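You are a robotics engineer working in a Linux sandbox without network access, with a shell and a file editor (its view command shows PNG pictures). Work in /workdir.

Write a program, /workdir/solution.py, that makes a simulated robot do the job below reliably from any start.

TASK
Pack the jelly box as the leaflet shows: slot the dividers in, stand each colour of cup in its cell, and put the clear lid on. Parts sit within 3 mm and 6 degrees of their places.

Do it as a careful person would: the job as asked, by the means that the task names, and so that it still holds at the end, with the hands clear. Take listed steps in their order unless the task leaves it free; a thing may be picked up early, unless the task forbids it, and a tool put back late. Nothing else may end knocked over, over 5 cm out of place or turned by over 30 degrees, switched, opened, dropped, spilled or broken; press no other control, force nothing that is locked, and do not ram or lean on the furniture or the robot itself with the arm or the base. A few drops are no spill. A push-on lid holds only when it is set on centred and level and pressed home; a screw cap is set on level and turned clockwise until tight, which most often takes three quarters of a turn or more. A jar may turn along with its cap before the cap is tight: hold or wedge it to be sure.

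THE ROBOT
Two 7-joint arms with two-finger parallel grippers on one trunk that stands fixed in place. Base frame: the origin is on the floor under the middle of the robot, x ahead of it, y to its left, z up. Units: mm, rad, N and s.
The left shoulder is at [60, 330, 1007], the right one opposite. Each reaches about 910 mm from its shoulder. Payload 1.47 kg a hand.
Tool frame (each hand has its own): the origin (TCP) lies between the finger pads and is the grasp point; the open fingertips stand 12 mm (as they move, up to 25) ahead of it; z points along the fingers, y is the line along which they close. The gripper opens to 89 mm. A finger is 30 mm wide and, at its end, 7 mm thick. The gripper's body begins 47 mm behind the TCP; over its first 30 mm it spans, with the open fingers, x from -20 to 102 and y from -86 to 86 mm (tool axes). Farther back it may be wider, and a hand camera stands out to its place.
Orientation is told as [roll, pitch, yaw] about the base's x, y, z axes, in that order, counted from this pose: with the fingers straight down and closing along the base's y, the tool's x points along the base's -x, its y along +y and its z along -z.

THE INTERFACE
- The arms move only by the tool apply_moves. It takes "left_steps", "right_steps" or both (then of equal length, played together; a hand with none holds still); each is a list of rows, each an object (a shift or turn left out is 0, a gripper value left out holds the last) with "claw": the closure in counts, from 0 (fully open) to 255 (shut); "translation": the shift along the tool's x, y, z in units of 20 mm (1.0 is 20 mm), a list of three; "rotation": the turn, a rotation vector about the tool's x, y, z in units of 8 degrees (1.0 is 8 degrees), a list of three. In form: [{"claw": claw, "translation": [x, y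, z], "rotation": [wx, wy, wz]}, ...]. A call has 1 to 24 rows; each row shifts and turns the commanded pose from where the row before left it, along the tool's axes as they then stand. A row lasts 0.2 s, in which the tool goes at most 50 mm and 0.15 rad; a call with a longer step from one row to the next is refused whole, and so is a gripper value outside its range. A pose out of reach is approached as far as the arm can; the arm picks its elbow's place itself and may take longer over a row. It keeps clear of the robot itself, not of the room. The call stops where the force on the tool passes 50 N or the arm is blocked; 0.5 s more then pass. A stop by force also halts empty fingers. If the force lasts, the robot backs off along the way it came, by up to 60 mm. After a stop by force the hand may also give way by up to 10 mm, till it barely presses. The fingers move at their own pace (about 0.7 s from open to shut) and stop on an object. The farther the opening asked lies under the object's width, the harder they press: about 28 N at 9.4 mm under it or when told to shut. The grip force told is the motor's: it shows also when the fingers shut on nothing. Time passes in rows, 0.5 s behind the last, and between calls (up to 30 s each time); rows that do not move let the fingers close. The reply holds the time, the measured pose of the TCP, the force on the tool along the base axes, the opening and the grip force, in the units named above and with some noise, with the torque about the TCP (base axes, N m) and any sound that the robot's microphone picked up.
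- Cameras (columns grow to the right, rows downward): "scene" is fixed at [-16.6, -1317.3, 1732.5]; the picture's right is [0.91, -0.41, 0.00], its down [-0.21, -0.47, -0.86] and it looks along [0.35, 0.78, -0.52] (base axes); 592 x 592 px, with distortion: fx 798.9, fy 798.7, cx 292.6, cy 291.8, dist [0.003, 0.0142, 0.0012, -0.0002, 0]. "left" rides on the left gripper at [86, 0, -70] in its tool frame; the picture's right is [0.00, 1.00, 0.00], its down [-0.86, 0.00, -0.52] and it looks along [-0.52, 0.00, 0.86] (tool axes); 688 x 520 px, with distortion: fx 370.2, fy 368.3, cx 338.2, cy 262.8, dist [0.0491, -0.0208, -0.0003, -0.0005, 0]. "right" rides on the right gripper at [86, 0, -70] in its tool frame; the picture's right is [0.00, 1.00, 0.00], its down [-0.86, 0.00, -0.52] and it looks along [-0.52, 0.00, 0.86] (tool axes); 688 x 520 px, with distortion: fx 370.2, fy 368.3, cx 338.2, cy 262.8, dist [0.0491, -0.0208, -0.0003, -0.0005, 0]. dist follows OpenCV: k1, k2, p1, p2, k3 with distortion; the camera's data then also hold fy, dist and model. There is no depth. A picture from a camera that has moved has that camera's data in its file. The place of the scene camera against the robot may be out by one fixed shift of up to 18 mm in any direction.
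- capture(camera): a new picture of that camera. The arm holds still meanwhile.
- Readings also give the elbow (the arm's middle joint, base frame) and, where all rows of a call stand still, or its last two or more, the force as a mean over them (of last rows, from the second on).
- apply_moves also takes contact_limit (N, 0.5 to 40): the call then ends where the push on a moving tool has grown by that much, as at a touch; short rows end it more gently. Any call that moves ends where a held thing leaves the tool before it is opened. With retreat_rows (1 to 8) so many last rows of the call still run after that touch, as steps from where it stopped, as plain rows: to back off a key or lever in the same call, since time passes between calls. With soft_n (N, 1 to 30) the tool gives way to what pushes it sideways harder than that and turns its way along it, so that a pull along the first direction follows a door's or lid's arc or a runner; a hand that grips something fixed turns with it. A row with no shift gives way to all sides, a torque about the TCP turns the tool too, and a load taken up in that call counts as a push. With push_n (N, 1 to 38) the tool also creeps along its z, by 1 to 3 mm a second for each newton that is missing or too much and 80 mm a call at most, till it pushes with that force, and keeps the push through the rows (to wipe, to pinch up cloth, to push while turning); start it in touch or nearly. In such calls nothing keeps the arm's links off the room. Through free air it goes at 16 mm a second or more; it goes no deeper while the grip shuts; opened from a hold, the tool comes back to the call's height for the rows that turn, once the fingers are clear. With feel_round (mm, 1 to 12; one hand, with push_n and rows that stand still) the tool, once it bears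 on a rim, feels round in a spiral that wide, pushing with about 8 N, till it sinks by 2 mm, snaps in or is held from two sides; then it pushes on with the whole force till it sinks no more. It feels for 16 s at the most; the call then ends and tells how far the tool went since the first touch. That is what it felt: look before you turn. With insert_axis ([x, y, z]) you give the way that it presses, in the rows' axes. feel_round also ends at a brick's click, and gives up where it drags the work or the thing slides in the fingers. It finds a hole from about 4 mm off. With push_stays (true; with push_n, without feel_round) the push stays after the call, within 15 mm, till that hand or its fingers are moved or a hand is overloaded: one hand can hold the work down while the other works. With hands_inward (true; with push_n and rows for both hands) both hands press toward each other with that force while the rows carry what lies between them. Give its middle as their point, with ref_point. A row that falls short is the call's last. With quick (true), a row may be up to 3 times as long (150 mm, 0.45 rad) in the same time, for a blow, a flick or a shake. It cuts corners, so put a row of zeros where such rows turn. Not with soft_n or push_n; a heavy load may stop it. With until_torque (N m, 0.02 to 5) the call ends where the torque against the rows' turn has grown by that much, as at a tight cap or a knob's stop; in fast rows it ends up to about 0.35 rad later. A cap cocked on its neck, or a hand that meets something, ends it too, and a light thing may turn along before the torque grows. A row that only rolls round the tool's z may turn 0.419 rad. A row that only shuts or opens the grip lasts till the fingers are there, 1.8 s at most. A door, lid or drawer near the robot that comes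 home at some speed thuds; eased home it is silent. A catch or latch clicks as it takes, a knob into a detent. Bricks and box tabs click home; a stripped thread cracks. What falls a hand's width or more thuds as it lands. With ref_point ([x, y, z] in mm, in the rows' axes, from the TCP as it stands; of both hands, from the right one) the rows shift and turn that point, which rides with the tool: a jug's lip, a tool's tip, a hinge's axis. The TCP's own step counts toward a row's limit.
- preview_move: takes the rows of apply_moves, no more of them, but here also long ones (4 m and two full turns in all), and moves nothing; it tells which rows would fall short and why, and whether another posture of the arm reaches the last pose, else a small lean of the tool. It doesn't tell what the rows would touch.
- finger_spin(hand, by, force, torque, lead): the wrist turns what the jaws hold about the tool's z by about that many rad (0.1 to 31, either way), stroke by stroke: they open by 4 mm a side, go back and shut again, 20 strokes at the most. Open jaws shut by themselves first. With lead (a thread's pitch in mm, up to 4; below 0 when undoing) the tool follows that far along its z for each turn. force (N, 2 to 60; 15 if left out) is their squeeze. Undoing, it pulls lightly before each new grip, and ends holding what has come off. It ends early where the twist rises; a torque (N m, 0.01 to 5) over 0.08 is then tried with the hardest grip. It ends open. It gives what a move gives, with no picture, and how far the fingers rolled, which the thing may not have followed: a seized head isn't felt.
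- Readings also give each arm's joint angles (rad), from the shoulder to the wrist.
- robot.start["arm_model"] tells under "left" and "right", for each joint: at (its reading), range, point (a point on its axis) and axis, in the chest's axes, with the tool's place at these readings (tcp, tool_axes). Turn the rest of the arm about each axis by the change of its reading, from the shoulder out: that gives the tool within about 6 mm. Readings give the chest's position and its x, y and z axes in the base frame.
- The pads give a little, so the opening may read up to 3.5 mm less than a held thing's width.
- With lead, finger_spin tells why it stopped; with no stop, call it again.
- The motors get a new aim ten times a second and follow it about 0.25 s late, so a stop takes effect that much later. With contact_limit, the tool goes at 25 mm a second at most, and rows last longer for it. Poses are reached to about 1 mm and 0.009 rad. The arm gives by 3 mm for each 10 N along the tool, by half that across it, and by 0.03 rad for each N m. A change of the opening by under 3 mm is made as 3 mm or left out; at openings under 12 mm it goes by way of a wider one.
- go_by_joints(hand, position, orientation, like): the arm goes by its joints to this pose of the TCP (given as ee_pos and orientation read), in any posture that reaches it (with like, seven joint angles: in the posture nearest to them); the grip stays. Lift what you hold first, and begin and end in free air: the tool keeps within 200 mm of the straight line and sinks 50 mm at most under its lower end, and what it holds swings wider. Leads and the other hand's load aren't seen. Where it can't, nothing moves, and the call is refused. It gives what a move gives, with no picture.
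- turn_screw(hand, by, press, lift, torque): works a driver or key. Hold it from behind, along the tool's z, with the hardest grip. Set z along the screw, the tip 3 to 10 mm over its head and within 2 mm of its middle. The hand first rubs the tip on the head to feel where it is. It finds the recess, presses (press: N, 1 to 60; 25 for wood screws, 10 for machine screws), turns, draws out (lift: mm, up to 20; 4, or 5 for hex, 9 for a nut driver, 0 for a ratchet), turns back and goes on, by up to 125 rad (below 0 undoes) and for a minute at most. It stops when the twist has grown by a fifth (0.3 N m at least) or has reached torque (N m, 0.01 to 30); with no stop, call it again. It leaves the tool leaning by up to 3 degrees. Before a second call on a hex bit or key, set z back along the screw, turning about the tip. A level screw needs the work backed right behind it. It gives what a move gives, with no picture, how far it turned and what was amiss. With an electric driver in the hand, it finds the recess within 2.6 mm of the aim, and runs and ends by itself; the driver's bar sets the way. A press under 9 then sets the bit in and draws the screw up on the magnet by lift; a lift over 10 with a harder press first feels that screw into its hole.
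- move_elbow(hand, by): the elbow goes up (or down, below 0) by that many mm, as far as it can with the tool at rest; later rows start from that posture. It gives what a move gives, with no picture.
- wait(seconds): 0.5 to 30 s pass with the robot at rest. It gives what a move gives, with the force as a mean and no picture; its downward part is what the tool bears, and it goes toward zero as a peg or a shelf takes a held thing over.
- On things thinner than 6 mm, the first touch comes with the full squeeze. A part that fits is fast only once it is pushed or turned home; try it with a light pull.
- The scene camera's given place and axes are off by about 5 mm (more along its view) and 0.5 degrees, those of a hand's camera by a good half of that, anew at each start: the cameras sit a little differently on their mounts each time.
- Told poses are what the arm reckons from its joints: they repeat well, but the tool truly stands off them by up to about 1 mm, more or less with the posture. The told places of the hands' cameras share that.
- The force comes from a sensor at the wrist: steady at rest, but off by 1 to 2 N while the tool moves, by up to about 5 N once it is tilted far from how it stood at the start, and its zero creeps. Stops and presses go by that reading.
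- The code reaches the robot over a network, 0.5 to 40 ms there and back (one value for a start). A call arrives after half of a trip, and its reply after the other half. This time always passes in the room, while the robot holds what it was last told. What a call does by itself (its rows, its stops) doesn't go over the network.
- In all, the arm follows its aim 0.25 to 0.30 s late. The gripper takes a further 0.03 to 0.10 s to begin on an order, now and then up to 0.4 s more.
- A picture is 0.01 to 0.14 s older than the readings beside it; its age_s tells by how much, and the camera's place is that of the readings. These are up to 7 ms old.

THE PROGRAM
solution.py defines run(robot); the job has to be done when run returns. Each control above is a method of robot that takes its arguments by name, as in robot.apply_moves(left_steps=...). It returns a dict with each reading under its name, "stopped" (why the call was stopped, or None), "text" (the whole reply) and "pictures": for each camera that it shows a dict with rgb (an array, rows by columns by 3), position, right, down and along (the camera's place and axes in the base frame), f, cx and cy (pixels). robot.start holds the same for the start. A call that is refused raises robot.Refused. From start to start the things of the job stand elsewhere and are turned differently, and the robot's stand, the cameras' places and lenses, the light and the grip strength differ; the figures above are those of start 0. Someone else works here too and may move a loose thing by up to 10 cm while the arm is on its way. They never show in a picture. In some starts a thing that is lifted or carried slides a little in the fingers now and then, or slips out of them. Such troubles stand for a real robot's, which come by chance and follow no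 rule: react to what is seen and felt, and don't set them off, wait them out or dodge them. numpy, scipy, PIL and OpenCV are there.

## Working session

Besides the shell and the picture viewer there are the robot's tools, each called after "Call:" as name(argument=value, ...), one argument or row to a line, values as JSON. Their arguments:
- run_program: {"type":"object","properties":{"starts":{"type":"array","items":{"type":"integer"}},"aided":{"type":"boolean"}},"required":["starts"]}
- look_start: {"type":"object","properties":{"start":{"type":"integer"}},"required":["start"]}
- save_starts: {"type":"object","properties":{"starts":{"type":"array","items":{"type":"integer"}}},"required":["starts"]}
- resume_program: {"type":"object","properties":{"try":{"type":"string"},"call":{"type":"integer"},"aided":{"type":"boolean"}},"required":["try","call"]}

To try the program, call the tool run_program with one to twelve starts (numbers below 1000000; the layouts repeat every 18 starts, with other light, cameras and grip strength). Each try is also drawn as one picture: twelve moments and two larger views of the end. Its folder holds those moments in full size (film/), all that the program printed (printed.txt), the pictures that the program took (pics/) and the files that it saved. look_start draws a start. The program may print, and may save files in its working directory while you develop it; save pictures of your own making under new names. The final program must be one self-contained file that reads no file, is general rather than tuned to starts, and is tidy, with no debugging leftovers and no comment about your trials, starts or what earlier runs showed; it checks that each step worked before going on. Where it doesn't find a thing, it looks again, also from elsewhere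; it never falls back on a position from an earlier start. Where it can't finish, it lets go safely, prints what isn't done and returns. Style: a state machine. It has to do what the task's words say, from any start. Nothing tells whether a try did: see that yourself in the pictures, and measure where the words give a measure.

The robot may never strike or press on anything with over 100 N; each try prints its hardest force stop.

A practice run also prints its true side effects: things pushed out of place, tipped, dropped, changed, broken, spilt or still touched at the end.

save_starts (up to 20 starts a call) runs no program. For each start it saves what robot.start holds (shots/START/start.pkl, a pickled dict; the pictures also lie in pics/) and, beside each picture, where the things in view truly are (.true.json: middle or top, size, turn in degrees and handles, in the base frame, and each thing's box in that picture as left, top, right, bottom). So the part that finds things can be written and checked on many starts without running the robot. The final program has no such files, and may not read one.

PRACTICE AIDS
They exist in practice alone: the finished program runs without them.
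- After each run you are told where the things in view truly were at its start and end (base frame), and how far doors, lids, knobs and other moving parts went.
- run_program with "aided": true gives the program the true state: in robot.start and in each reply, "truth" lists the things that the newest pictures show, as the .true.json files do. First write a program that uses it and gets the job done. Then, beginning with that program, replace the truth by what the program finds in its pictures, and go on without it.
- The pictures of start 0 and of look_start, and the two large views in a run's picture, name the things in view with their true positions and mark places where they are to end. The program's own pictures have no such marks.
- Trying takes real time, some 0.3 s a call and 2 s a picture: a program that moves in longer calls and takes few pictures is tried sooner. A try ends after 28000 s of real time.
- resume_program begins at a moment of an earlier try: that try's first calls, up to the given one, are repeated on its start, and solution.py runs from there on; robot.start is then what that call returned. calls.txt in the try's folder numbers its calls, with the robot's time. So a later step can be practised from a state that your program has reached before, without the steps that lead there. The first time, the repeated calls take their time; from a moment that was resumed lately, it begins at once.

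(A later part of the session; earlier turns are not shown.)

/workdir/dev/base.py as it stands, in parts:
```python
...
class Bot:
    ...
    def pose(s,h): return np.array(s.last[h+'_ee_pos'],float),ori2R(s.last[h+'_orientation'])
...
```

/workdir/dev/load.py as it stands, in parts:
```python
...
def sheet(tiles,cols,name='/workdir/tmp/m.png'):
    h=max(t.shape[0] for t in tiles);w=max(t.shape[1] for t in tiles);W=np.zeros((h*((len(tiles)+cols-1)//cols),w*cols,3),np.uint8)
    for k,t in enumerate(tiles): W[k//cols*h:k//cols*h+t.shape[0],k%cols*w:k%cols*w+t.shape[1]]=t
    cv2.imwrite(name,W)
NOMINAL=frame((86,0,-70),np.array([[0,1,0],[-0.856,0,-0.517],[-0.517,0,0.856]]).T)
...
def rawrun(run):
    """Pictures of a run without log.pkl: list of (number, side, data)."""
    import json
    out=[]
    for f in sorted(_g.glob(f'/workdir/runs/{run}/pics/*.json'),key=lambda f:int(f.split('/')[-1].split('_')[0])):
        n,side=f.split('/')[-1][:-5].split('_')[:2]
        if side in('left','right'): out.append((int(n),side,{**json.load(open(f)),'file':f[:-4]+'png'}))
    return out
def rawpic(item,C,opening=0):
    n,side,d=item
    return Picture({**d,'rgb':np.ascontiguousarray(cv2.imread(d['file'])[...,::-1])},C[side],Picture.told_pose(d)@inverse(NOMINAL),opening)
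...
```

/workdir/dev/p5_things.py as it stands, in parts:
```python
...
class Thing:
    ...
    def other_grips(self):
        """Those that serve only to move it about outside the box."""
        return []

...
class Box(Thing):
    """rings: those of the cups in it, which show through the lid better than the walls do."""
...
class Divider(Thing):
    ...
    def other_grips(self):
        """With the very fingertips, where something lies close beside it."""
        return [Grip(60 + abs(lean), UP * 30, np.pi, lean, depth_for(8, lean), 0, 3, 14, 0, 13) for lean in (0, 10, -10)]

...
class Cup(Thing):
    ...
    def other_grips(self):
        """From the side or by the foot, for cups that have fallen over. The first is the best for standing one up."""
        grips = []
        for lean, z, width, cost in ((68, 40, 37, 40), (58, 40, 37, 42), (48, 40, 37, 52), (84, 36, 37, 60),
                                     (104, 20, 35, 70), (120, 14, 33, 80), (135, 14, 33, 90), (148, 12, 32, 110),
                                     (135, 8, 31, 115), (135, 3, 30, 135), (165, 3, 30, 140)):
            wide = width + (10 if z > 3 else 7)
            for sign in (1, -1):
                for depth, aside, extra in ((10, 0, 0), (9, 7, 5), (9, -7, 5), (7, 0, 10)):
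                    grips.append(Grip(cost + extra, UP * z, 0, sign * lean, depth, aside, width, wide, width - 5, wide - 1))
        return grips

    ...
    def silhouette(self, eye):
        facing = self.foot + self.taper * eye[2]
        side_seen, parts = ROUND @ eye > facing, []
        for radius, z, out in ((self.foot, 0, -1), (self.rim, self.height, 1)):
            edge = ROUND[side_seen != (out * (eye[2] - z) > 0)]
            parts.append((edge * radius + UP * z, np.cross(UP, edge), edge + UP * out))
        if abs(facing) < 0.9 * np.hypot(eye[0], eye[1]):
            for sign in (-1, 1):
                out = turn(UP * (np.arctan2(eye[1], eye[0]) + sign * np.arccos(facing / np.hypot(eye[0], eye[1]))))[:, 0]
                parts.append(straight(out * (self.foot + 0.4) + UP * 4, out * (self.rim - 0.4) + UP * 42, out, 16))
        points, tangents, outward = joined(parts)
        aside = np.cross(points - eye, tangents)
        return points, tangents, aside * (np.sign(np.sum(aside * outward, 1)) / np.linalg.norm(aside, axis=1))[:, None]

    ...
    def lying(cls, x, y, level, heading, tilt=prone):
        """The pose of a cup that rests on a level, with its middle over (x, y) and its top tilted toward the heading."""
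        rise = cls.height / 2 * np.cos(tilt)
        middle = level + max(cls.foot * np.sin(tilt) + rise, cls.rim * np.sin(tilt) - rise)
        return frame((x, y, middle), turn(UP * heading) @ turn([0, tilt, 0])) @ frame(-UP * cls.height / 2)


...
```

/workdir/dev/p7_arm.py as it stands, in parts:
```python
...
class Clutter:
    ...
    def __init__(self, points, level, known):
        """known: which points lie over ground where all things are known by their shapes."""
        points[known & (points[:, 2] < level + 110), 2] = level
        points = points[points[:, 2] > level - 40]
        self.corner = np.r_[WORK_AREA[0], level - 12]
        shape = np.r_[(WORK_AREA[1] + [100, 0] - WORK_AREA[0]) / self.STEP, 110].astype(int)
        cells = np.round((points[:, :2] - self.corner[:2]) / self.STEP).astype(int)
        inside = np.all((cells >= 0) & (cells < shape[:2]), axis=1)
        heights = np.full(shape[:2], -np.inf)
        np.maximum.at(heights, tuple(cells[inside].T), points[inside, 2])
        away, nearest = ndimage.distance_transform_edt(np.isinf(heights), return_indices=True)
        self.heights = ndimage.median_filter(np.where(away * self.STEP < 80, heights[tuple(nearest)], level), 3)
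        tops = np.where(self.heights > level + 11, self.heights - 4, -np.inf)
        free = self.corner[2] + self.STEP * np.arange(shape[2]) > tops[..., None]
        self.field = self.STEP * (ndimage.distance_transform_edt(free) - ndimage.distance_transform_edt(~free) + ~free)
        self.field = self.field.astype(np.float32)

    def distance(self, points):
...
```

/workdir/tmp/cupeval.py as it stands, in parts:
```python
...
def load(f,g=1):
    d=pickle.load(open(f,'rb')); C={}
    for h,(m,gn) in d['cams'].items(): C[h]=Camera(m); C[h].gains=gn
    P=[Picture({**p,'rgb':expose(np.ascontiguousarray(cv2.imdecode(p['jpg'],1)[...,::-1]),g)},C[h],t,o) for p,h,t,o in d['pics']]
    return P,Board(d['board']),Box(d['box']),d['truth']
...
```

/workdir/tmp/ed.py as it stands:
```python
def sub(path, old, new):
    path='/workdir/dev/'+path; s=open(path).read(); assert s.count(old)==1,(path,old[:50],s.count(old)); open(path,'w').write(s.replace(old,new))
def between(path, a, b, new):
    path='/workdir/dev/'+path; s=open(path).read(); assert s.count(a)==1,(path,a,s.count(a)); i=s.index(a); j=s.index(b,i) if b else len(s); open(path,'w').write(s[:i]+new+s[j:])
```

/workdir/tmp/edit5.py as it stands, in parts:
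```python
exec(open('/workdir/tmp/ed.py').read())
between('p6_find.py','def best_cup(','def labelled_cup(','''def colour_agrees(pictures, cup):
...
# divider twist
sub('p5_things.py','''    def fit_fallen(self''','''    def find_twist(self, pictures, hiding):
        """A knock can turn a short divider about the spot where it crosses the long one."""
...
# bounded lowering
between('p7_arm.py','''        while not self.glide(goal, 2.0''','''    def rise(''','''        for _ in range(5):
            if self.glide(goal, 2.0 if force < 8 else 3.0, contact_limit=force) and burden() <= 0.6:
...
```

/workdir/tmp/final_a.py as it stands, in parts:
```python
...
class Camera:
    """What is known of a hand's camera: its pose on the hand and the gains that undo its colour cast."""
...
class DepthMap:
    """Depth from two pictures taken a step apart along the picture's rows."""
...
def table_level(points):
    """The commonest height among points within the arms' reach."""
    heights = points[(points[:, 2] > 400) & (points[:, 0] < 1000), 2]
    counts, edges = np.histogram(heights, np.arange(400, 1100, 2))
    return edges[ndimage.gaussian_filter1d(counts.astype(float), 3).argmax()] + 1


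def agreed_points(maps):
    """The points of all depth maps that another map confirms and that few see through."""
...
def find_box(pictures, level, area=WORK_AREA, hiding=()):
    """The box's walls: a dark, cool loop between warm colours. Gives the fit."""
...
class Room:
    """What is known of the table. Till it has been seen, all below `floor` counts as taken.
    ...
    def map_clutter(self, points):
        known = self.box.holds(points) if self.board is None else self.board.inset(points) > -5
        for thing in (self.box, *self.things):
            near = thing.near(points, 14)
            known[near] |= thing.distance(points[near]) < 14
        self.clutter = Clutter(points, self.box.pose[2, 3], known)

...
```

Call:
run_program(
  starts=[114,115,116,117,118,119,120,121,122,123],
  aided=false,
)

```text
start 114: the program ran to its end; ended at 1141 s after 842 calls; force stops 0; side effects: none; picture: runs/022_start114/film.png
truly, at the start (base frame, mm): blue gift box base middle [612.0, 120.0, 784.0], turned 92.0 degrees; long divider middle [449.0, -145.0, 789.0], turned -90.0 degrees; short divider middle [485.0, -85.0, 789.0], turned -90.0 degrees; short divider middle [485.0, -205.0, 789.0], turned -90.0 degrees; short divider middle [521.0, -145.0, 789.0], turned -90.0 degrees; red jelly cup middle [518.0, 420.0, 792.0], turned -3.0 degrees; orange jelly cup middle [429.0, 286.0, 792.0], turned 98.0 degrees; green jelly cup middle [607.0, 521.0, 777.0], turned -174.0 degrees; purple jelly cup middle [505.0, 350.0, 792.0], turned 104.0 degrees; red jelly cup middle [472.0, 32.0, 792.0], turned 168.0 degrees; orange jelly cup middle [457.0, 516.0, 777.0], turned -150.0 degrees; green jelly cup middle [430.0, 137.0, 792.0],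 turned 108.0 degrees; purple jelly cup middle [589.0, 275.0, 792.0], turned 36.0 degrees; clear lid middle [628.0, -145.0, 808.0], turned -90.0 degrees; divider holder middle [485.0, -145.0, 777.0], turned -90.0 degrees; brown work board middle [555.0, 110.0, 764.0], turned -90.0 degrees
truly, at the end (base frame, mm): blue gift box base middle [613.0, 120.0, 784.0], turned 92.0 degrees; long divider middle [613.0, 120.0, 788.0], turned -88.0 degrees; short divider middle [611.0, 170.0, 788.0], turned -178.0 degrees; short divider middle [613.0, 120.0, 788.0], turned 2.0 degrees; short divider middle [615.0, 69.0, 788.0], turned 2.0 degrees; red jelly cup middle [641.0, 46.0, 796.0], turned -1.0 degrees; orange jelly cup middle [589.0, 144.0, 796.0], turned 11.0 degrees; green jelly cup middle [638.0, 147.0, 796.0], turned 52.0 degrees; purple jelly cup middle [636.0, 196.0, 796.0], turned 106.0 degrees; red jelly cup middle [585.0, 196.0, 796.0], turned -130.0 degrees; orange jelly cup middle [639.0, 96.0, 796.0], turned 126.0 degrees; green jelly cup middle [590.0, 93.0, 796.0], turned 109.0 degrees; purple jelly cup middle [591.0, 44.0, 796.0], turned 38.0 degrees; clear lid middle [614.0, 120.0, 812.0], turned -88.0 degrees
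The box is packed and the lid is on.

start 115: the program ran to its end; ended at 1286 s after 957 calls; force stops 0; side effects: none; picture: runs/022_start115/film.png
truly, at the start (base frame, mm): blue gift box base middle [625.0, -40.0, 784.0], turned -90.0 degrees; long divider middle [499.0, -295.0, 789.0], turned -90.0 degrees; short divider middle [535.0, -235.0, 789.0], turned -90.0 degrees; short divider middle [535.0, -355.0, 789.0], turned -90.0 degrees; short divider middle [571.0, -295.0, 789.0], turned -90.0 degrees; red jelly cup middle [524.0, 34.0, 792.0], turned -34.0 degrees; orange jelly cup middle [427.0, 144.0, 777.0], turned -64.0 degrees; green jelly cup middle [708.0, 315.0, 792.0], turned 150.0 degrees; purple jelly cup middle [521.0, 299.0, 792.0], turned -131.0 degrees; red jelly cup middle [491.0, -50.0, 792.0], turned 59.0 degrees; orange jelly cup middle [711.0, 242.0, 792.0], turned -103.0 degrees; green jelly cup middle [536.0, 136.0, 792.0], turned -12.0 degrees; purple jelly cup middle [792.0, 151.0, 777.0], turned 61.0 degrees; clear lid middle [678.0, -295.0, 808.0], turned -90.0 degrees; divider holder middle [535.0, -295.0, 777.0], turned -90.0 degrees; brown work board middle [605.0, -40.0, 764.0], turned -90.0 degrees
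truly, at the end (base frame, mm): blue gift box base middle [626.0, -40.0, 784.0], turned -90.0 degrees; long divider middle [626.0, -40.0, 788.0], turned -90.0 degrees; short divider middle [626.0, -40.0, 788.0], turned -1.0 degrees; short divider middle [626.0, -91.0, 788.0], turned 0.0 degrees; short divider middle [626.0, 10.0, 788.0], turned 0.0 degrees; red jelly cup middle [651.0, -117.0, 796.0], turned -49.0 degrees; orange jelly cup middle [651.0, -65.0, 796.0], turned -11.0 degrees; green jelly cup middle [652.0, -15.0, 796.0], turned 30.0 degrees; purple jelly cup middle [601.0, -116.0, 796.0], turned 139.0 degrees; red jelly cup middle [601.0, 36.0, 796.0], turned 118.0 degrees; orange jelly cup middle [601.0, -14.0, 796.0], turned -14.0 degrees; green jelly cup middle [601.0, -64.0, 796.0], turned 77.0 degrees; purple jelly cup middle [792.0, 151.0, 777.0], turned 61.0 degrees; clear lid middle [678.0, -295.0, 808.0], turned -90.0 degrees; divider holder middle [536.0, -295.0, 777.0], turned -90.0 degrees
setback: no way to get hold of: purple cup
setback: no way to get hold of: purple cup
setback: no way to get hold of: purple cup
setback: no way to get hold of: purple cup
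Not done: purple cup, lid

start 116: the program ran to its end; ended at 946 s after 725 calls; force stops 0; side effects: none; picture: runs/022_start116/film.png
truly, at the start (base frame, mm): blue gift box base middle [575.0, 60.0, 784.0], turned -90.0 degrees; long divider middle [449.0, -195.0, 789.0], turned -90.0 degrees; short divider middle [485.0, -135.0, 789.0], turned -90.0 degrees; short divider middle [485.0, -255.0, 789.0], turned -90.0 degrees; short divider middle [521.0, -195.0, 789.0], turned -90.0 degrees; red jelly cup middle [550.0, 378.0, 792.0], turned -72.0 degrees; orange jelly cup middle [457.0, -46.0, 792.0], turned 168.0 degrees; green jelly cup middle [414.0, 282.0, 792.0], turned -109.0 degrees; purple jelly cup middle [433.0, 355.0, 792.0], turned 156.0 degrees; red jelly cup middle [596.0, 218.0, 792.0], turned 74.0 degrees; orange jelly cup middle [648.0, 394.0, 792.0], turned -97.0 degrees; green jelly cup middle [505.0, 264.0, 792.0], turned 74.0 degrees; purple jelly cup middle [460.0, 92.0, 792.0], turned 41.0 degrees; clear lid middle [628.0, -195.0, 808.0], turned -90.0 degrees; divider holder middle [485.0, -195.0, 777.0], turned -90.0 degrees; brown work board middle [555.0, 60.0, 764.0], turned -90.0 degrees
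truly, at the end (base frame, mm): blue gift box base middle [576.0, 60.0, 784.0], turned -90.0 degrees; long divider middle [576.0, 60.0, 788.0], turned -90.0 degrees; short divider middle [575.0, 9.0, 788.0], turned 0.0 degrees; short divider middle [576.0, 60.0, 788.0], turned 0.0 degrees; short divider middle [576.0, 110.0, 788.0], turned -1.0 degrees; red jelly cup middle [601.0, -17.0, 796.0], turned -73.0 degrees; orange jelly cup middle [551.0, 86.0, 796.0], turned -102.0 degrees; green jelly cup middle [550.0, 34.0, 796.0], turned 176.0 degrees; purple jelly cup middle [602.0, 134.0, 796.0], turned 110.0 degrees; red jelly cup middle [552.0, 135.0, 796.0], turned 14.0 degrees; orange jelly cup middle [602.0, 34.0, 796.0], turned -82.0 degrees; green jelly cup middle [602.0, 85.0, 796.0], turned -61.0 degrees; purple jelly cup middle [550.0, -15.0, 796.0], turned 41.0 degrees; clear lid middle [575.0, 59.0, 812.0], turned -90.0 degrees
The box is packed and the lid is on.

start 117: the program ran to its end; ended at 1231 s after 922 calls; force stops 0; side effects: none; picture: runs/022_start117/film.png
truly, at the start (base frame, mm): blue gift box base middle [646.0, 23.0, 784.0], turned -96.0 degrees; long divider middle [499.0, -245.0, 789.0], turned -90.0 degrees; short divider middle [535.0, -185.0, 789.0], turned -90.0 degrees; short divider middle [535.0, -305.0, 789.0], turned -90.0 degrees; short divider middle [571.0, -245.0, 789.0], turned -90.0 degrees; red jelly cup middle [533.0, 263.0, 792.0], turned -92.0 degrees; orange jelly cup middle [592.0, 233.0, 792.0], turned 12.0 degrees; green jelly cup middle [679.0, 189.0, 792.0], turned -147.0 degrees; purple jelly cup middle [620.0, 401.0, 783.0], turned 45.0 degrees; red jelly cup middle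 [503.0, -28.0, 792.0], turned 70.0 degrees; orange jelly cup middle [440.0, 252.0, 783.0], turned -31.0 degrees; green jelly cup middle [487.0, 431.0, 777.0], turned -175.0 degrees; purple jelly cup middle [488.0, 155.0, 792.0], turned 2.0 degrees; clear lid middle [707.0, -230.0, 808.0], turned -89.0 degrees; divider holder middle [535.0, -245.0, 777.0], turned -90.0 degrees; brown work board middle [605.0, 10.0, 764.0], turned -90.0 degrees
truly, at the end (base frame, mm): blue gift box base middle [647.0, 23.0, 784.0], turned -96.0 degrees; long divider middle [647.0, 23.0, 788.0], turned -96.0 degrees; short divider middle [653.0, 73.0, 788.0], turned -6.0 degrees; short divider middle [647.0, 23.0, 788.0], turned -6.0 degrees; short divider middle [642.0, -27.0, 788.0], turned -6.0 degrees; red jelly cup middle [631.0, 101.0, 796.0], turned -173.0 degrees; orange jelly cup middle [669.0, -5.0, 796.0], turned -115.0 degrees; green jelly cup middle [619.0, 0.0, 796.0], turned 132.0 degrees; purple jelly cup middle [680.0, 95.0, 796.0], turned 39.0 degrees; red jelly cup middle [664.0, -55.0, 796.0], turned 49.0 degrees; orange jelly cup middle [625.0, 51.0, 796.0], turned -112.0 degrees; green jelly cup middle [675.0, 45.0, 796.0], turned -108.0 degrees; purple jelly cup middle [614.0, -50.0, 796.0], turned -4.0 degrees; clear lid middle [648.0, 23.0, 812.0], turned -96.0 degrees
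setback: the orange cup has slipped out of the fingers
The box is packed and the lid is on.

start 118: the program ran to its end; ended at 1284 s after 949 calls; force stops 0; side effects: none; picture: runs/022_start118/film.png
truly, at the start (base frame, mm): blue gift box base middle [509.0, 122.0, 784.0], turned -9.0 degrees; long divider middle [399.0, -145.0, 789.0], turned -90.0 degrees; short divider middle [435.0, -85.0, 789.0], turned -90.0 degrees; short divider middle [435.0, -205.0, 789.0], turned -90.0 degrees; short divider middle [471.0, -145.0, 789.0], turned -90.0 degrees; red jelly cup middle [483.0, 359.0, 792.0], turned -140.0 degrees; orange jelly cup middle [425.0, 504.0, 783.0], turned 85.0 degrees; green jelly cup middle [469.0, 268.0, 792.0], turned 98.0 degrees; purple jelly cup middle [519.0, 428.0, 792.0], turned -177.0 degrees; red jelly cup middle [553.0, 320.0, 792.0], turned 46.0 degrees; orange jelly cup middle [523.0, 530.0, 777.0], turned 168.0 degrees; green jelly cup middle [328.0, 395.0, 777.0], turned -91.0 degrees; purple jelly cup middle [368.0, 246.0, 792.0], turned 42.0 degrees; clear lid middle [578.0, -145.0, 808.0], turned -90.0 degrees; divider holder middle [435.0, -145.0, 777.0], turned -90.0 degrees; brown work board middle [505.0, 110.0, 764.0], turned -90.0 degrees
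truly, at the end (base frame, mm): blue gift box base middle [510.0, 122.0, 784.0], turned -9.0 degrees; long divider middle [510.0, 122.0, 788.0], turned -9.0 degrees; short divider middle [560.0, 114.0, 788.0], turned -99.0 degrees; short divider middle [510.0, 122.0, 788.0], turned -99.0 degrees; short divider middle [461.0, 130.0, 788.0], turned -99.0 degrees; red jelly cup middle [589.0, 135.0, 796.0], turned -134.0 degrees; orange jelly cup middle [481.0, 100.0, 796.0], turned 1.0 degrees; green jelly cup middle [531.0, 92.0, 796.0], turned 105.0 degrees; purple jelly cup middle [439.0, 159.0, 796.0], turned -176.0 degrees; red jelly cup middle [432.0, 108.0, 796.0], turned 52.0 degrees; orange jelly cup middle [539.0, 143.0, 796.0], turned 70.0 degrees; green jelly cup middle [328.0, 395.0, 777.0], turned -91.0 degrees; purple jelly cup middle [582.0, 86.0, 796.0], turned 49.0 degrees
setback: no way to get hold of: green cup
setback: no way to get hold of: green cup
setback: no way to get hold of: green cup
setback: no way to get hold of: green cup
Not done: green cup, lid

start 119: the program ran to its end; ended at 1403 s after 989 calls; force stops 0; side effects: none; picture: runs/022_start119/film.png
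truly, at the start (base frame, mm): blue gift box base middle [522.0, 18.0, 784.0], turned -91.0 degrees; long divider middle [392.0, -234.0, 789.0], turned -91.0 degrees; short divider middle [429.0, -175.0, 789.0], turned -91.0 degrees; short divider middle [427.0, -295.0, 789.0], turned -91.0 degrees; short divider middle [464.0, -236.0, 789.0], turned -91.0 degrees; red jelly cup middle [484.0, 257.0, 792.0], turned -3.0 degrees; orange jelly cup middle [379.0, -70.0, 792.0], turned 23.0 degrees; green jelly cup middle [463.0, 430.0, 777.0], turned -8.0 degrees; purple jelly cup middle [600.0, 389.0, 792.0], turned -104.0 degrees; red jelly cup middle [399.0, 91.0, 792.0], turned -70.0 degrees; orange jelly cup middle [401.0, 319.0, 792.0], turned -6.0 degrees; green jelly cup middle [327.0, 261.0, 777.0], turned -89.0 degrees; purple jelly cup middle [594.0, 260.0, 792.0], turned -51.0 degrees; clear lid middle [571.0, -238.0, 808.0], turned -91.0 degrees; divider holder middle [428.0, -235.0, 777.0], turned -91.0 degrees; brown work board middle [502.0, 19.0, 764.0], turned -91.0 degrees
truly, at the end (base frame, mm): blue gift box base middle [523.0, 19.0, 784.0], turned -92.0 degrees; long divider middle [523.0, 19.0, 788.0], turned -92.0 degrees; short divider middle [522.0, -32.0, 788.0], turned -2.0 degrees; short divider middle [523.0, 19.0, 788.0], turned -2.0 degrees; short divider middle [525.0, 69.0, 788.0], turned -2.0 degrees; red jelly cup middle [500.0, 95.0, 796.0], turned -50.0 degrees; orange jelly cup middle [500.0, 45.0, 796.0], turned 112.0 degrees; green jelly cup middle [497.0, -6.0, 796.0], turned -148.0 degrees; purple jelly cup middle [551.0, 93.0, 796.0], turned -135.0 degrees; red jelly cup middle [547.0, -57.0, 796.0], turned -72.0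 degrees; orange jelly cup middle [549.0, -9.0, 796.0], turned 37.0 degrees; green jelly cup middle [327.0, 261.0, 777.0], turned -89.0 degrees; purple jelly cup middle [496.0, -57.0, 796.0], turned -97.0 degrees; clear lid middle [571.0, -238.0, 808.0], turned -91.0 degrees; divider holder middle [427.0, -235.0, 777.0], turned -92.0 degrees
truly, parts that move: upper blank right front tab turns from 90 (shut) to 0 (open) degrees: -0 at the start, -0 to -0 on the way, -0 at the end
setback: no way to get hold of: green cup
setback: no way to get hold of: green cup
setback: no way to get hold of: green cup
setback: no way to get hold of: green cup
Not done: green cup, lid

start 120: the program ran to its end; ended at 985 s after 742 calls; force stops 0; side effects: none; picture: runs/022_start120/film.png
truly, at the start (base frame, mm): blue gift box base middle [706.0, -11.0, 784.0], turned -89.0 degrees; long divider middle [549.0, -295.0, 789.0], turned -90.0 degrees; short divider middle [585.0, -235.0, 789.0], turned -90.0 degrees; short divider middle [585.0, -355.0, 789.0], turned -90.0 degrees; short divider middle [621.0, -295.0, 789.0], turned -90.0 degrees; red jelly cup middle [523.0, 192.0, 792.0], turned 137.0 degrees; orange jelly cup middle [580.0, 277.0, 792.0], turned -35.0 degrees; green jelly cup middle [661.0, 144.0, 792.0], turned 64.0 degrees; purple jelly cup middle [491.0, 45.0, 783.0], turned 173.0 degrees; red jelly cup middle [781.0, 143.0, 792.0], turned -116.0 degrees; orange jelly cup middle [715.0, 283.0, 792.0], turned -163.0 degrees; green jelly cup middle [643.0, 352.0, 783.0], turned 107.0 degrees; purple jelly cup middle [538.0, -72.0, 792.0], turned -126.0 degrees; clear lid middle [728.0, -295.0, 808.0], turned -90.0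 degrees; divider holder middle [585.0, -295.0, 777.0], turned -90.0 degrees; brown work board middle [655.0, -40.0, 764.0], turned -90.0 degrees
truly, at the end (base frame, mm): blue gift box base middle [710.0, -11.0, 784.0], turned -89.0 degrees; long divider middle [710.0, -11.0, 788.0], turned -89.0 degrees; short divider middle [709.0, 39.0, 788.0], turned -179.0 degrees; short divider middle [711.0, -61.0, 788.0], turned 1.0 degrees; short divider middle [710.0, -11.0, 788.0], turned 1.0 degrees; red jelly cup middle [685.0, 64.0, 796.0], turned -132.0 degrees; orange jelly cup middle [736.0, -36.0, 796.0], turned -110.0 degrees; green jelly cup middle [736.0, 15.0, 796.0], turned 126.0 degrees; purple jelly cup middle [686.0, -87.0, 796.0], turned 174.0 degrees; red jelly cup middle [737.0, -86.0, 796.0], turned -130.0 degrees; orange jelly cup middle [684.0, 14.0, 796.0], turned -118.0 degrees; green jelly cup middle [685.0, -37.0, 796.0], turned 48.0 degrees; purple jelly cup middle [735.0, 66.0, 796.0], turned 176.0 degrees; clear lid middle [710.0, -11.0, 812.0], turned -89.0 degrees
The box is packed and the lid is on.

start 121: the program ran to its end; ended at 2017 s after 1386 calls; force stops 0; side effects: none; picture: runs/022_start121/film.png
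truly, at the start (base frame, mm): blue gift box base middle [575.0, 10.0, 784.0], turned -90.0 degrees; long divider middle [449.0, -245.0, 789.0], turned -90.0 degrees; short divider middle [485.0, -185.0, 789.0], turned -90.0 degrees; short divider middle [485.0, -305.0, 789.0], turned -90.0 degrees; short divider middle [521.0, -245.0, 789.0], turned -90.0 degrees; red jelly cup middle [374.0, 164.0, 777.0], turned 98.0 degrees; orange jelly cup middle [606.0, 186.0, 792.0], turned -87.0 degrees; green jelly cup middle [633.0, 343.0, 792.0], turned 96.0 degrees; purple jelly cup middle [668.0, 279.0, 792.0], turned 90.0 degrees; red jelly cup middle [433.0, -21.0, 792.0], turned 34.0 degrees; orange jelly cup middle [438.0, 302.0, 792.0], turned 113.0 degrees; green jelly cup middle [621.0, 431.0, 777.0], turned -154.0 degrees; purple jelly cup middle [673.0, 210.0, 792.0], turned -82.0 degrees; clear lid middle [646.0, -272.0, 808.0], turned 91.0 degrees; divider holder middle [485.0, -245.0, 777.0], turned -90.0 degrees; brown work board middle [555.0, 10.0, 764.0], turned -90.0 degrees
truly, at the end (base frame, mm): blue gift box base middle [575.0, 10.0, 784.0], turned -90.0 degrees; long divider middle [575.0, 10.0, 788.0], turned -90.0 degrees; short divider middle [575.0, 61.0, 788.0], turned 1.0 degrees; short divider middle [575.0, 10.0, 788.0], turned 1.0 degrees; short divider middle [575.0, -40.0, 788.0], turned 1.0 degrees; red jelly cup middle [600.0, -65.0, 796.0], turned -124.0 degrees; orange jelly cup middle [646.0, 174.0, 786.0], turned -99.0 degrees; green jelly cup middle [660.0, 323.0, 786.0], turned 53.0 degrees; purple jelly cup middle [600.0, 85.0, 796.0], turned 51.0 degrees; red jelly cup middle [550.0, 85.0, 796.0], turned 124.0 degrees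; orange jelly cup middle [549.0, 36.0, 796.0], turned 5.0 degrees; green jelly cup middle [551.0, -17.0, 796.0], turned 169.0 degrees; purple jelly cup middle [550.0, -65.0, 796.0], turned -142.0 degrees; clear lid middle [646.0, -272.0, 808.0], turned 91.0 degrees; divider holder middle [485.0, -245.0, 777.0], turned -89.0 degrees
truly, parts that move: upper blank right front tab turns from 90 (shut) to 0 (open) degrees: -0 at the start, -0 to -0 on the way, -0 at the end
setback: the green cup has slipped out of the fingers
setback: the orange cup has slipped out of the fingers
setback: the green cup has slipped out of the fingers
setback: the orange cup has slipped out of the fingers
setback: no way to get hold of: green cup, orange cup
setback: no way to get hold of: green cup, orange cup
setback: no way to get hold of: green cup, orange cup
setback: no way to get hold of: green cup, orange cup
Not done: orange cup, green cup, lid

start 122: the program ran to its end; ended at 2376 s after 1651 calls; force stops 0; side effects: none; picture: runs/022_start122/film.png
truly, at the start (base frame, mm): blue gift box base middle [682.0, 110.0, 784.0], turned 16.0 degrees; long divider middle [599.0, -145.0, 789.0], turned -90.0 degrees; short divider middle [635.0, -85.0, 789.0], turned -90.0 degrees; short divider middle [635.0, -205.0, 789.0], turned -90.0 degrees; short divider middle [671.0, -145.0, 789.0], turned -90.0 degrees; red jelly cup middle [633.0, 240.0, 792.0], turned 72.0 degrees; orange jelly cup middle [579.0, 394.0, 792.0], turned -111.0 degrees; green jelly cup middle [521.0, 277.0, 777.0], turned -64.0 degrees; purple jelly cup middle [726.0, 262.0, 792.0], turned 169.0 degrees; red jelly cup middle [610.0, 479.0, 792.0], turned 90.0 degrees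; orange jelly cup middle [748.0, 369.0, 792.0], turned 65.0 degrees; green jelly cup middle [649.0, 309.0, 792.0], turned 168.0 degrees; purple jelly cup middle [826.0, 423.0, 792.0], turned -126.0 degrees; clear lid middle [778.0, -145.0, 808.0], turned -90.0 degrees; divider holder middle [635.0, -145.0, 777.0], turned -90.0 degrees; brown work board middle [705.0, 110.0, 764.0], turned -90.0 degrees
truly, at the end (base frame, mm): blue gift box base middle [728.0, 86.0, 784.0], turned 16.0 degrees; long divider middle [728.0, 86.0, 788.0], turned 16.0 degrees; short divider middle [777.0, 100.0, 788.0], turned -63.0 degrees; short divider middle [728.0, 86.0, 788.0], turned -71.0 degrees; short divider middle [679.0, 72.0, 788.0], turned -74.0 degrees; red jelly cup middle [597.0, 260.0, 792.0], turned 41.0 degrees; orange jelly cup middle [710.0, 55.0, 796.0], turned 54.0 degrees; green jelly cup middle [655.0, 200.0, 792.0], turned 19.0 degrees; purple jelly cup middle [649.0, 90.0, 796.0], turned 169.0 degrees; red jelly cup middle [662.0, 41.0, 796.0], turned 91.0 degrees; orange jelly cup middle [745.0, 117.0, 796.0], turned 5.0 degrees; green jelly cup middle [697.0, 104.0, 796.0], turned 79.0 degrees; purple jelly cup middle [676.0, 279.0, 792.0], turned 158.0 degrees; clear lid middle [778.0, -145.0, 808.0], turned -90.0 degrees
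setback: the box's floor is not where it seemed to be
setback: the green cup can't be set down as it is held
setback: the short divider is not where it was
setback: the short divider is not where it was
setback: the short divider is not where it was
setback: the short divider is not where it was
Not done: short divider, orange cup, red cup, green cup, purple cup, lid

start 123: the program did not end by itself; ended at 72 s after 85 calls; force stops 0; side effects: none; picture: runs/022_start123/film.png
truly, at the start (base frame, mm): blue gift box base middle [629.0, 69.0, 784.0], turned -90.0 degrees; long divider middle [503.0, -186.0, 789.0], turned -90.0 degrees; short divider middle [539.0, -126.0, 789.0], turned -90.0 degrees; short divider middle [540.0, -246.0, 789.0], turned -90.0 degrees; short divider middle [575.0, -186.0, 789.0], turned -90.0 degrees; red jelly cup middle [536.0, 485.0, 777.0], turned 148.0 degrees; orange jelly cup middle [419.0, 52.0, 777.0], turned -65.0 degrees; green jelly cup middle [577.0, 267.0, 792.0], turned 130.0 degrees; purple jelly cup middle [599.0, 373.0, 792.0], turned -177.0 degrees; red jelly cup middle [701.0, 434.0, 792.0], turned -63.0 degrees; orange jelly cup middle [721.0, 247.0, 792.0], turned 161.0 degrees; green jelly cup middle [475.0, 381.0, 792.0], turned 62.0 degrees; purple jelly cup middle [432.0, 298.0, 777.0], turned -63.0 degrees; clear lid middle [682.0, -186.0, 808.0], turned -90.0 degrees; divider holder middle [539.0, -186.0, 777.0], turned -90.0 degrees; brown work board middle [609.0, 69.0, 764.0], turned -90.0 degrees
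truly, at the end (base frame, mm): blue gift box base middle [629.0, 69.0, 784.0], turned -90.0 degrees; long divider middle [503.0, -186.0, 789.0], turned -90.0 degrees; short divider middle [539.0, -126.0, 789.0], turned -90.0 degrees; short divider middle [540.0, -246.0, 789.0], turned -90.0 degrees; short divider middle [575.0, -186.0, 789.0], turned -90.0 degrees; red jelly cup middle [536.0, 485.0, 777.0], turned 148.0 degrees; orange jelly cup middle [419.0, 52.0, 777.0], turned -65.0 degrees; green jelly cup middle [577.0, 267.0, 792.0], turned 130.0 degrees; purple jelly cup middle [599.0, 373.0, 792.0], turned -177.0 degrees; red jelly cup middle [701.0, 434.0, 792.0], turned -63.0 degrees; orange jelly cup middle [721.0, 247.0, 792.0], turned 161.0 degrees; green jelly cup middle [475.0, 381.0, 792.0], turned 62.0 degrees; purple jelly cup middle [432.0, 298.0, 777.0], turned -63.0 degrees; clear lid middle [682.0, -186.0, 808.0], turned -90.0 degrees
```

```bash
cd /workdir; for s in 114 115 116 117 118 119 120 121 122 123; do ls -l --time-style=full-iso runs/022_start$s/film.png | awk '{print $7,$9}'; done; ls runs/022_start123; tail -5 runs/022_start123/calls.txt | cut -c1-200; cat runs/022_start123/printed.txt; free -m
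```

```text
00:00:00.000000000 runs/022_start114/film.png
00:00:00.000000000 runs/022_start115/film.png
00:00:00.000000000 runs/022_start116/film.png
00:00:00.000000000 runs/022_start117/film.png
00:00:00.000000000 runs/022_start118/film.png
00:00:00.000000000 runs/022_start119/film.png
00:00:00.000000000 runs/022_start120/film.png
00:00:00.000000000 runs/022_start121/film.png
00:00:00.000000000 runs/022_start122/film.png
00:00:00.000000000 runs/022_start123/film.png
calls.txt
film
film.png
pics
printed.txt
solution.py
81 70.1 s apply_moves
82 70.1 s capture
83 71.1 s apply_moves
84 71.8 s apply_moves
85 71.8 s capture
               total        used        free      shared  buff/cache   available
Mem:            3984         267        3790          13         100        3717
Swap:              0           0           0
```

```bash
cd /workdir; cat > tmp/n5.py <<'EOF'
exec(open('/workdir/dev/load.py').read())
c=Cup(Cup.lying(0,0,0,0),'red')
for g in c.other_grips()[:8]: print(g.cost,(c.pose@g.pose)[:3,2].round(2))
EOF
python3 tmp/n5.py
cat > tmp/n6.py <<'EOF'
import time,resource
exec(open('/workdir/dev/load.py').read())
R=rawrun('022_start123')[2:]; print(len(R)); C={h:Camera(NOMINAL.copy()) for h in('left','right')}
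P=[rawpic(r,C) for r in R[:24]]
def T(n): print(n,round(time.process_time(),1),resource.getrusage(0).ru_maxrss//1024,'MB',flush=True)
T('load'); pts=agreed_points([DepthMap(a,b) for a,b in zip(P[::2],P[1::2])]); T('points')
level=table_level(pts)+4.5; print(level); fit=find_box(P,level); print(fit.pose[:3,3],fit.share); T('box')
room=Room([],0); room.box=Box(fit.pose); room.floor=level-9; room.map_clutter(pts); T('clutter')
EOF
timeout 200 python3 tmp/n6.py; grep -c capture runs/022_start123/calls.txt; grep -n capture runs/022_start114/calls.txt | sed -n 22,26p
```

```text
40 [-0.5  0.   0.9]
45 [-0.5  0.   0.9]
45 [-0.5  0.   0.9]
50 [-0.5  0.   0.9]
40 [-0.3  0.  -1. ]
45 [-0.3  0.  -1. ]
45 [-0.3  0.  -1. ]
50 [-0.3  0.  -1. ]
24
load 1.3 223 MB
points 8.6 436 MB
763.5
[633.8  68.8 763.5] 0.544524236983842
box 11.4 436 MB
clutter 15.1 765 MB
24
80:80 70.8 s capture
84:84 74.0 s capture
87:87 75.8 s capture
92:92 95.7 s capture
95:95 99.1 s capture
```

View /workdir/runs/022_start122/film.png

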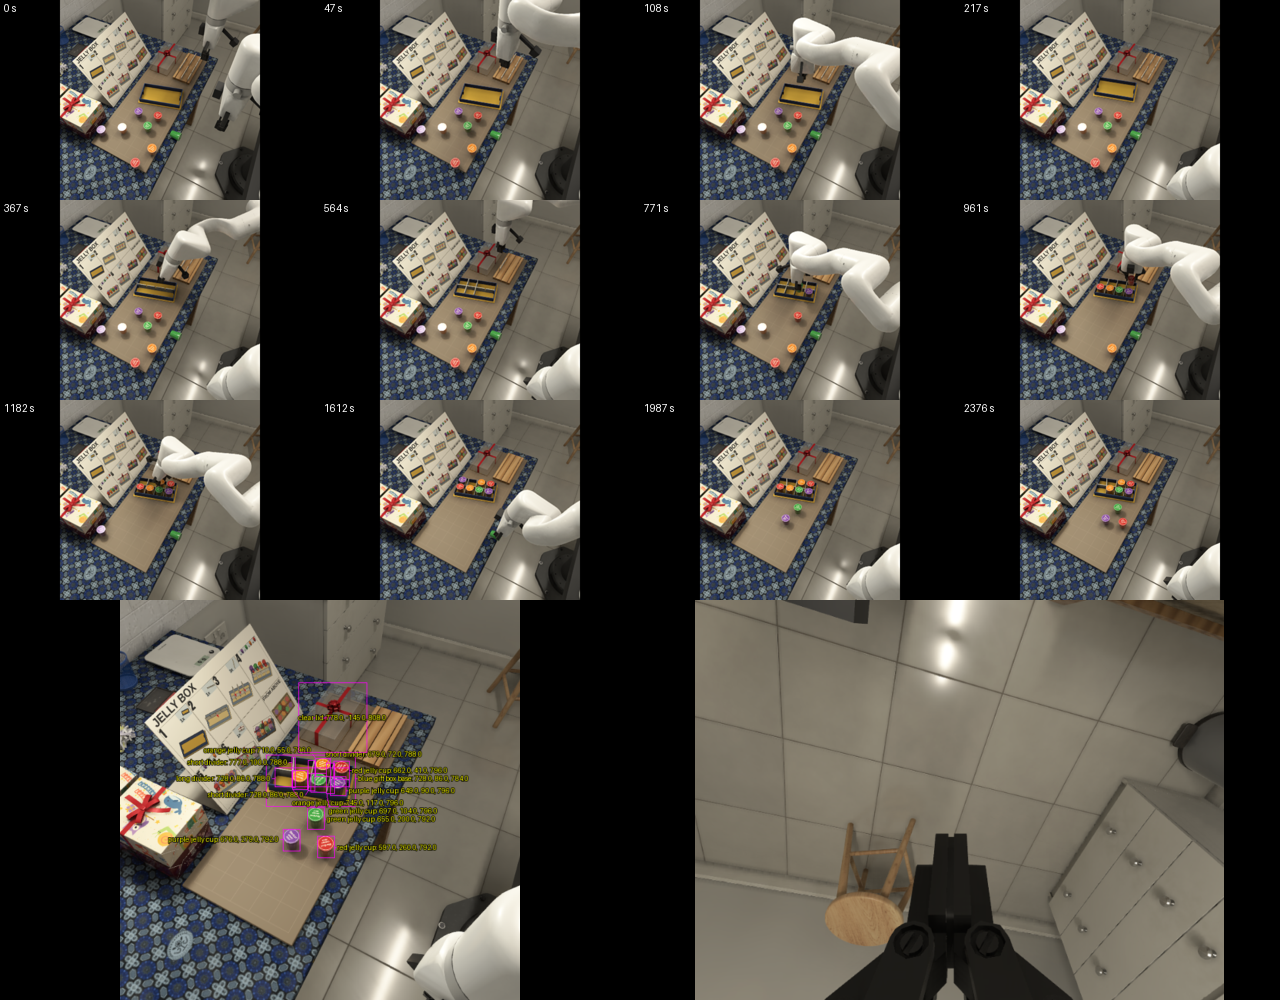

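```bash
cd /workdir; cat > tmp/edit6.py <<'EOF'
exec(open('/workdir/tmp/ed.py').read())
sub('p5_things.py','''            for sign in (1, -1):
                for depth, aside, extra''','''            for sign in (-1, 1):
                for depth, aside, extra''')
sub('p7_arm.py','''        self.field = self.STEP * (ndimage.distance_transform_edt(free) - ndimage.distance_transform_edt(~free) + ~free)
        self.field = self.field.astype(np.float32)
''','''        self.field = np.float32(self.STEP) * (self.depth_in(free) - self.depth_in(~free) + ~free)

    @staticmethod
    def depth_in(region):
        """How many cells deep each cell lies in a region; reckoned slice by slice, to spare memory."""
        nearest = ndimage.distance_transform_edt(region, return_distances=False, return_indices=True)
        depth, cells = np.zeros(region.shape, np.float32), np.indices(region.shape[1:])
        for x in range(len(region)):
            depth[x] = np.sqrt((nearest[0, x] - x) ** 2 + np.sum((nearest[1:, x] - cells) ** 2, axis=0))
        return depth
''')
EOF
python3 tmp/edit6.py; python3 tmp/n5.py | head -1; timeout 200 python3 tmp/n6.py
cat > tmp/n7.py <<'EOF'
exec(open('/workdir/dev/load.py').read())
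R=rawrun('022_start122')[2:]
T={int(l.split()[0]):float(l.split()[1]) for l in open('runs/022_start122/calls.txt') if l[0].isdigit()}
caps=[t for l in open('runs/022_start122/calls.txt') if 'capture' in l for t in [float(l.split()[1])]]
print(len(R),len(caps))
print(' '.join(f"{i}{r[1][0]}:{t:.0f}z{r[2]['position'][2]:.0f}" for i,(r,t) in enumerate(zip(R,caps)) if t>1150))
EOF
python3 tmp/n7.py
```

```text
40 [-0.3  0.  -1. ]
24
load 1.4 224 MB
points 7.8 436 MB
763.5
[633.8  68.8 763.5] 0.544524236983842
box 10.1 436 MB
clutter 13.7 468 MB
324 324
164l:1153z992 165l:1156z973 166l:1171z985 167l:1187z986 168l:1190z946 169l:1206z991 170l:1210z986 171l:1214z985 172l:1217z985 173l:1229z998 174l:1245z1000 175l:1249z983 176l:1268z990 177l:1272z987 178l:1276z991 179l:1279z973 180l:1294z985 181l:1311z986 182l:1314z970 183l:1332z991 184l:1336z987 185l:1340z991 186l:1344z973 187l:1360z985 188l:1376z986 189l:1379z968 190l:1398z990 191l:1401z986 192l:1405z991 193l:1409z973 194l:1423z985 195l:1440z985 196l:1442z957 197l:1458z990 198l:1462z987 199l:1466z991 200l:1469z981 201l:1480z996 202l:1500z1002 203l:1503z987 204l:1521z985 205l:1525z993 206l:1530z990 207l:1534z955 208l:1537z905 209l:1554z907 210l:1557z880 211l:1573z956 212l:1576z994 213l:1580z993 214l:1584z957 215l:1592z967 216l:1596z967 217l:1613z902 218l:1656z983 219l:1659z983 220l:1670z994 221l:1688z1001 222l:1691z982 223l:1708z990 224l:1712z994 225l:1716z992 226l:1719z990 227l:1731z1008 228l:1750z1008 229l:1772z1036 230l:1775z1017 231l:1784z949 232l:1788z983 233l:1802z1000 234l:1846z981 235l:1849z981 236l:1856z918 237l:1866z1230 238l:1868z1230 239l:1872z1230 240l:1875z1229 241l:1877z1186 242l:1879z1186 243l:1888z1186 244l:1890z1186 245l:1896z1230 246l:1898z1230 247l:1904z1229 248l:1906z1230 249r:1920z1231 250r:1922z1231 251r:1925z1231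 252r:1928z1230 253r:1931z1187 254r:1933z1187 255r:1942z1188 256r:1944z1188 257r:1949z1231 258r:1951z1231 259r:1957z1230 260r:1959z1230 261l:2001z984 262l:2005z984 263l:2015z982 264l:2019z982 265l:2028z991 266l:2032z992 267l:2047z999 268l:2089z982 269l:2093z982 270l:2099z897 271l:2109z1189 272l:2111z1189 273l:2114z1190 274l:2116z1189 275l:2118z1146 276l:2120z1146 277l:2129z1146 278l:2131z1146 279l:2135z1189 280l:2137z1189 281l:2139z1189 282l:2141z1189 283r:2156z1191 284r:2158z1191 285r:2160z1191 286r:2162z1190 287r:2165z1148 288r:2167z1148 289r:2171z1147 290r:2173z1148 291r:2175z1190 292r:2177z1190 293r:2181z1191 294r:2183z1191 295l:2216z1016 296l:2219z1000 297l:2243z993 298l:2247z994 299l:2253z1190 300l:2254z1190 301l:2258z1189 302l:2260z1190 303l:2263z1146 304l:2265z1146 305l:2274z1146 306l:2276z1146 307l:2280z1190 308l:2283z1190 309l:2286z1190 310l:2288z1190 311r:2302z1191 312r:2304z1191 313r:2306z1148 314r:2308z1148 315r:2312z1148 316r:2314z1148 317r:2317z1191 318r:2319z1191 319r:2323z1190 320r:2325z1191 321l:2357z984 322l:2361z983 323l:2368z912
```

```bash
cd /workdir; cat > tmp/n8.py <<'EOF'
import sys
exec(open('/workdir/dev/load.py').read())
R=rawrun(sys.argv[1])[2:]
def im(i):
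    a=cv2.resize(cv2.imread(R[i][2]['file']),None,fx=.62,fy=.62,interpolation=cv2.INTER_AREA); cv2.putText(a,str(i),(5,20),0,.7,(0,0,255),2); return a
sheet([im(int(i)) for i in sys.argv[2:]],4)
EOF
python3 tmp/n8.py 022_start122 134 150 164 172 186 201 220 229 230 231 234 235 236 268 269 270
```

```text
(no output)
```

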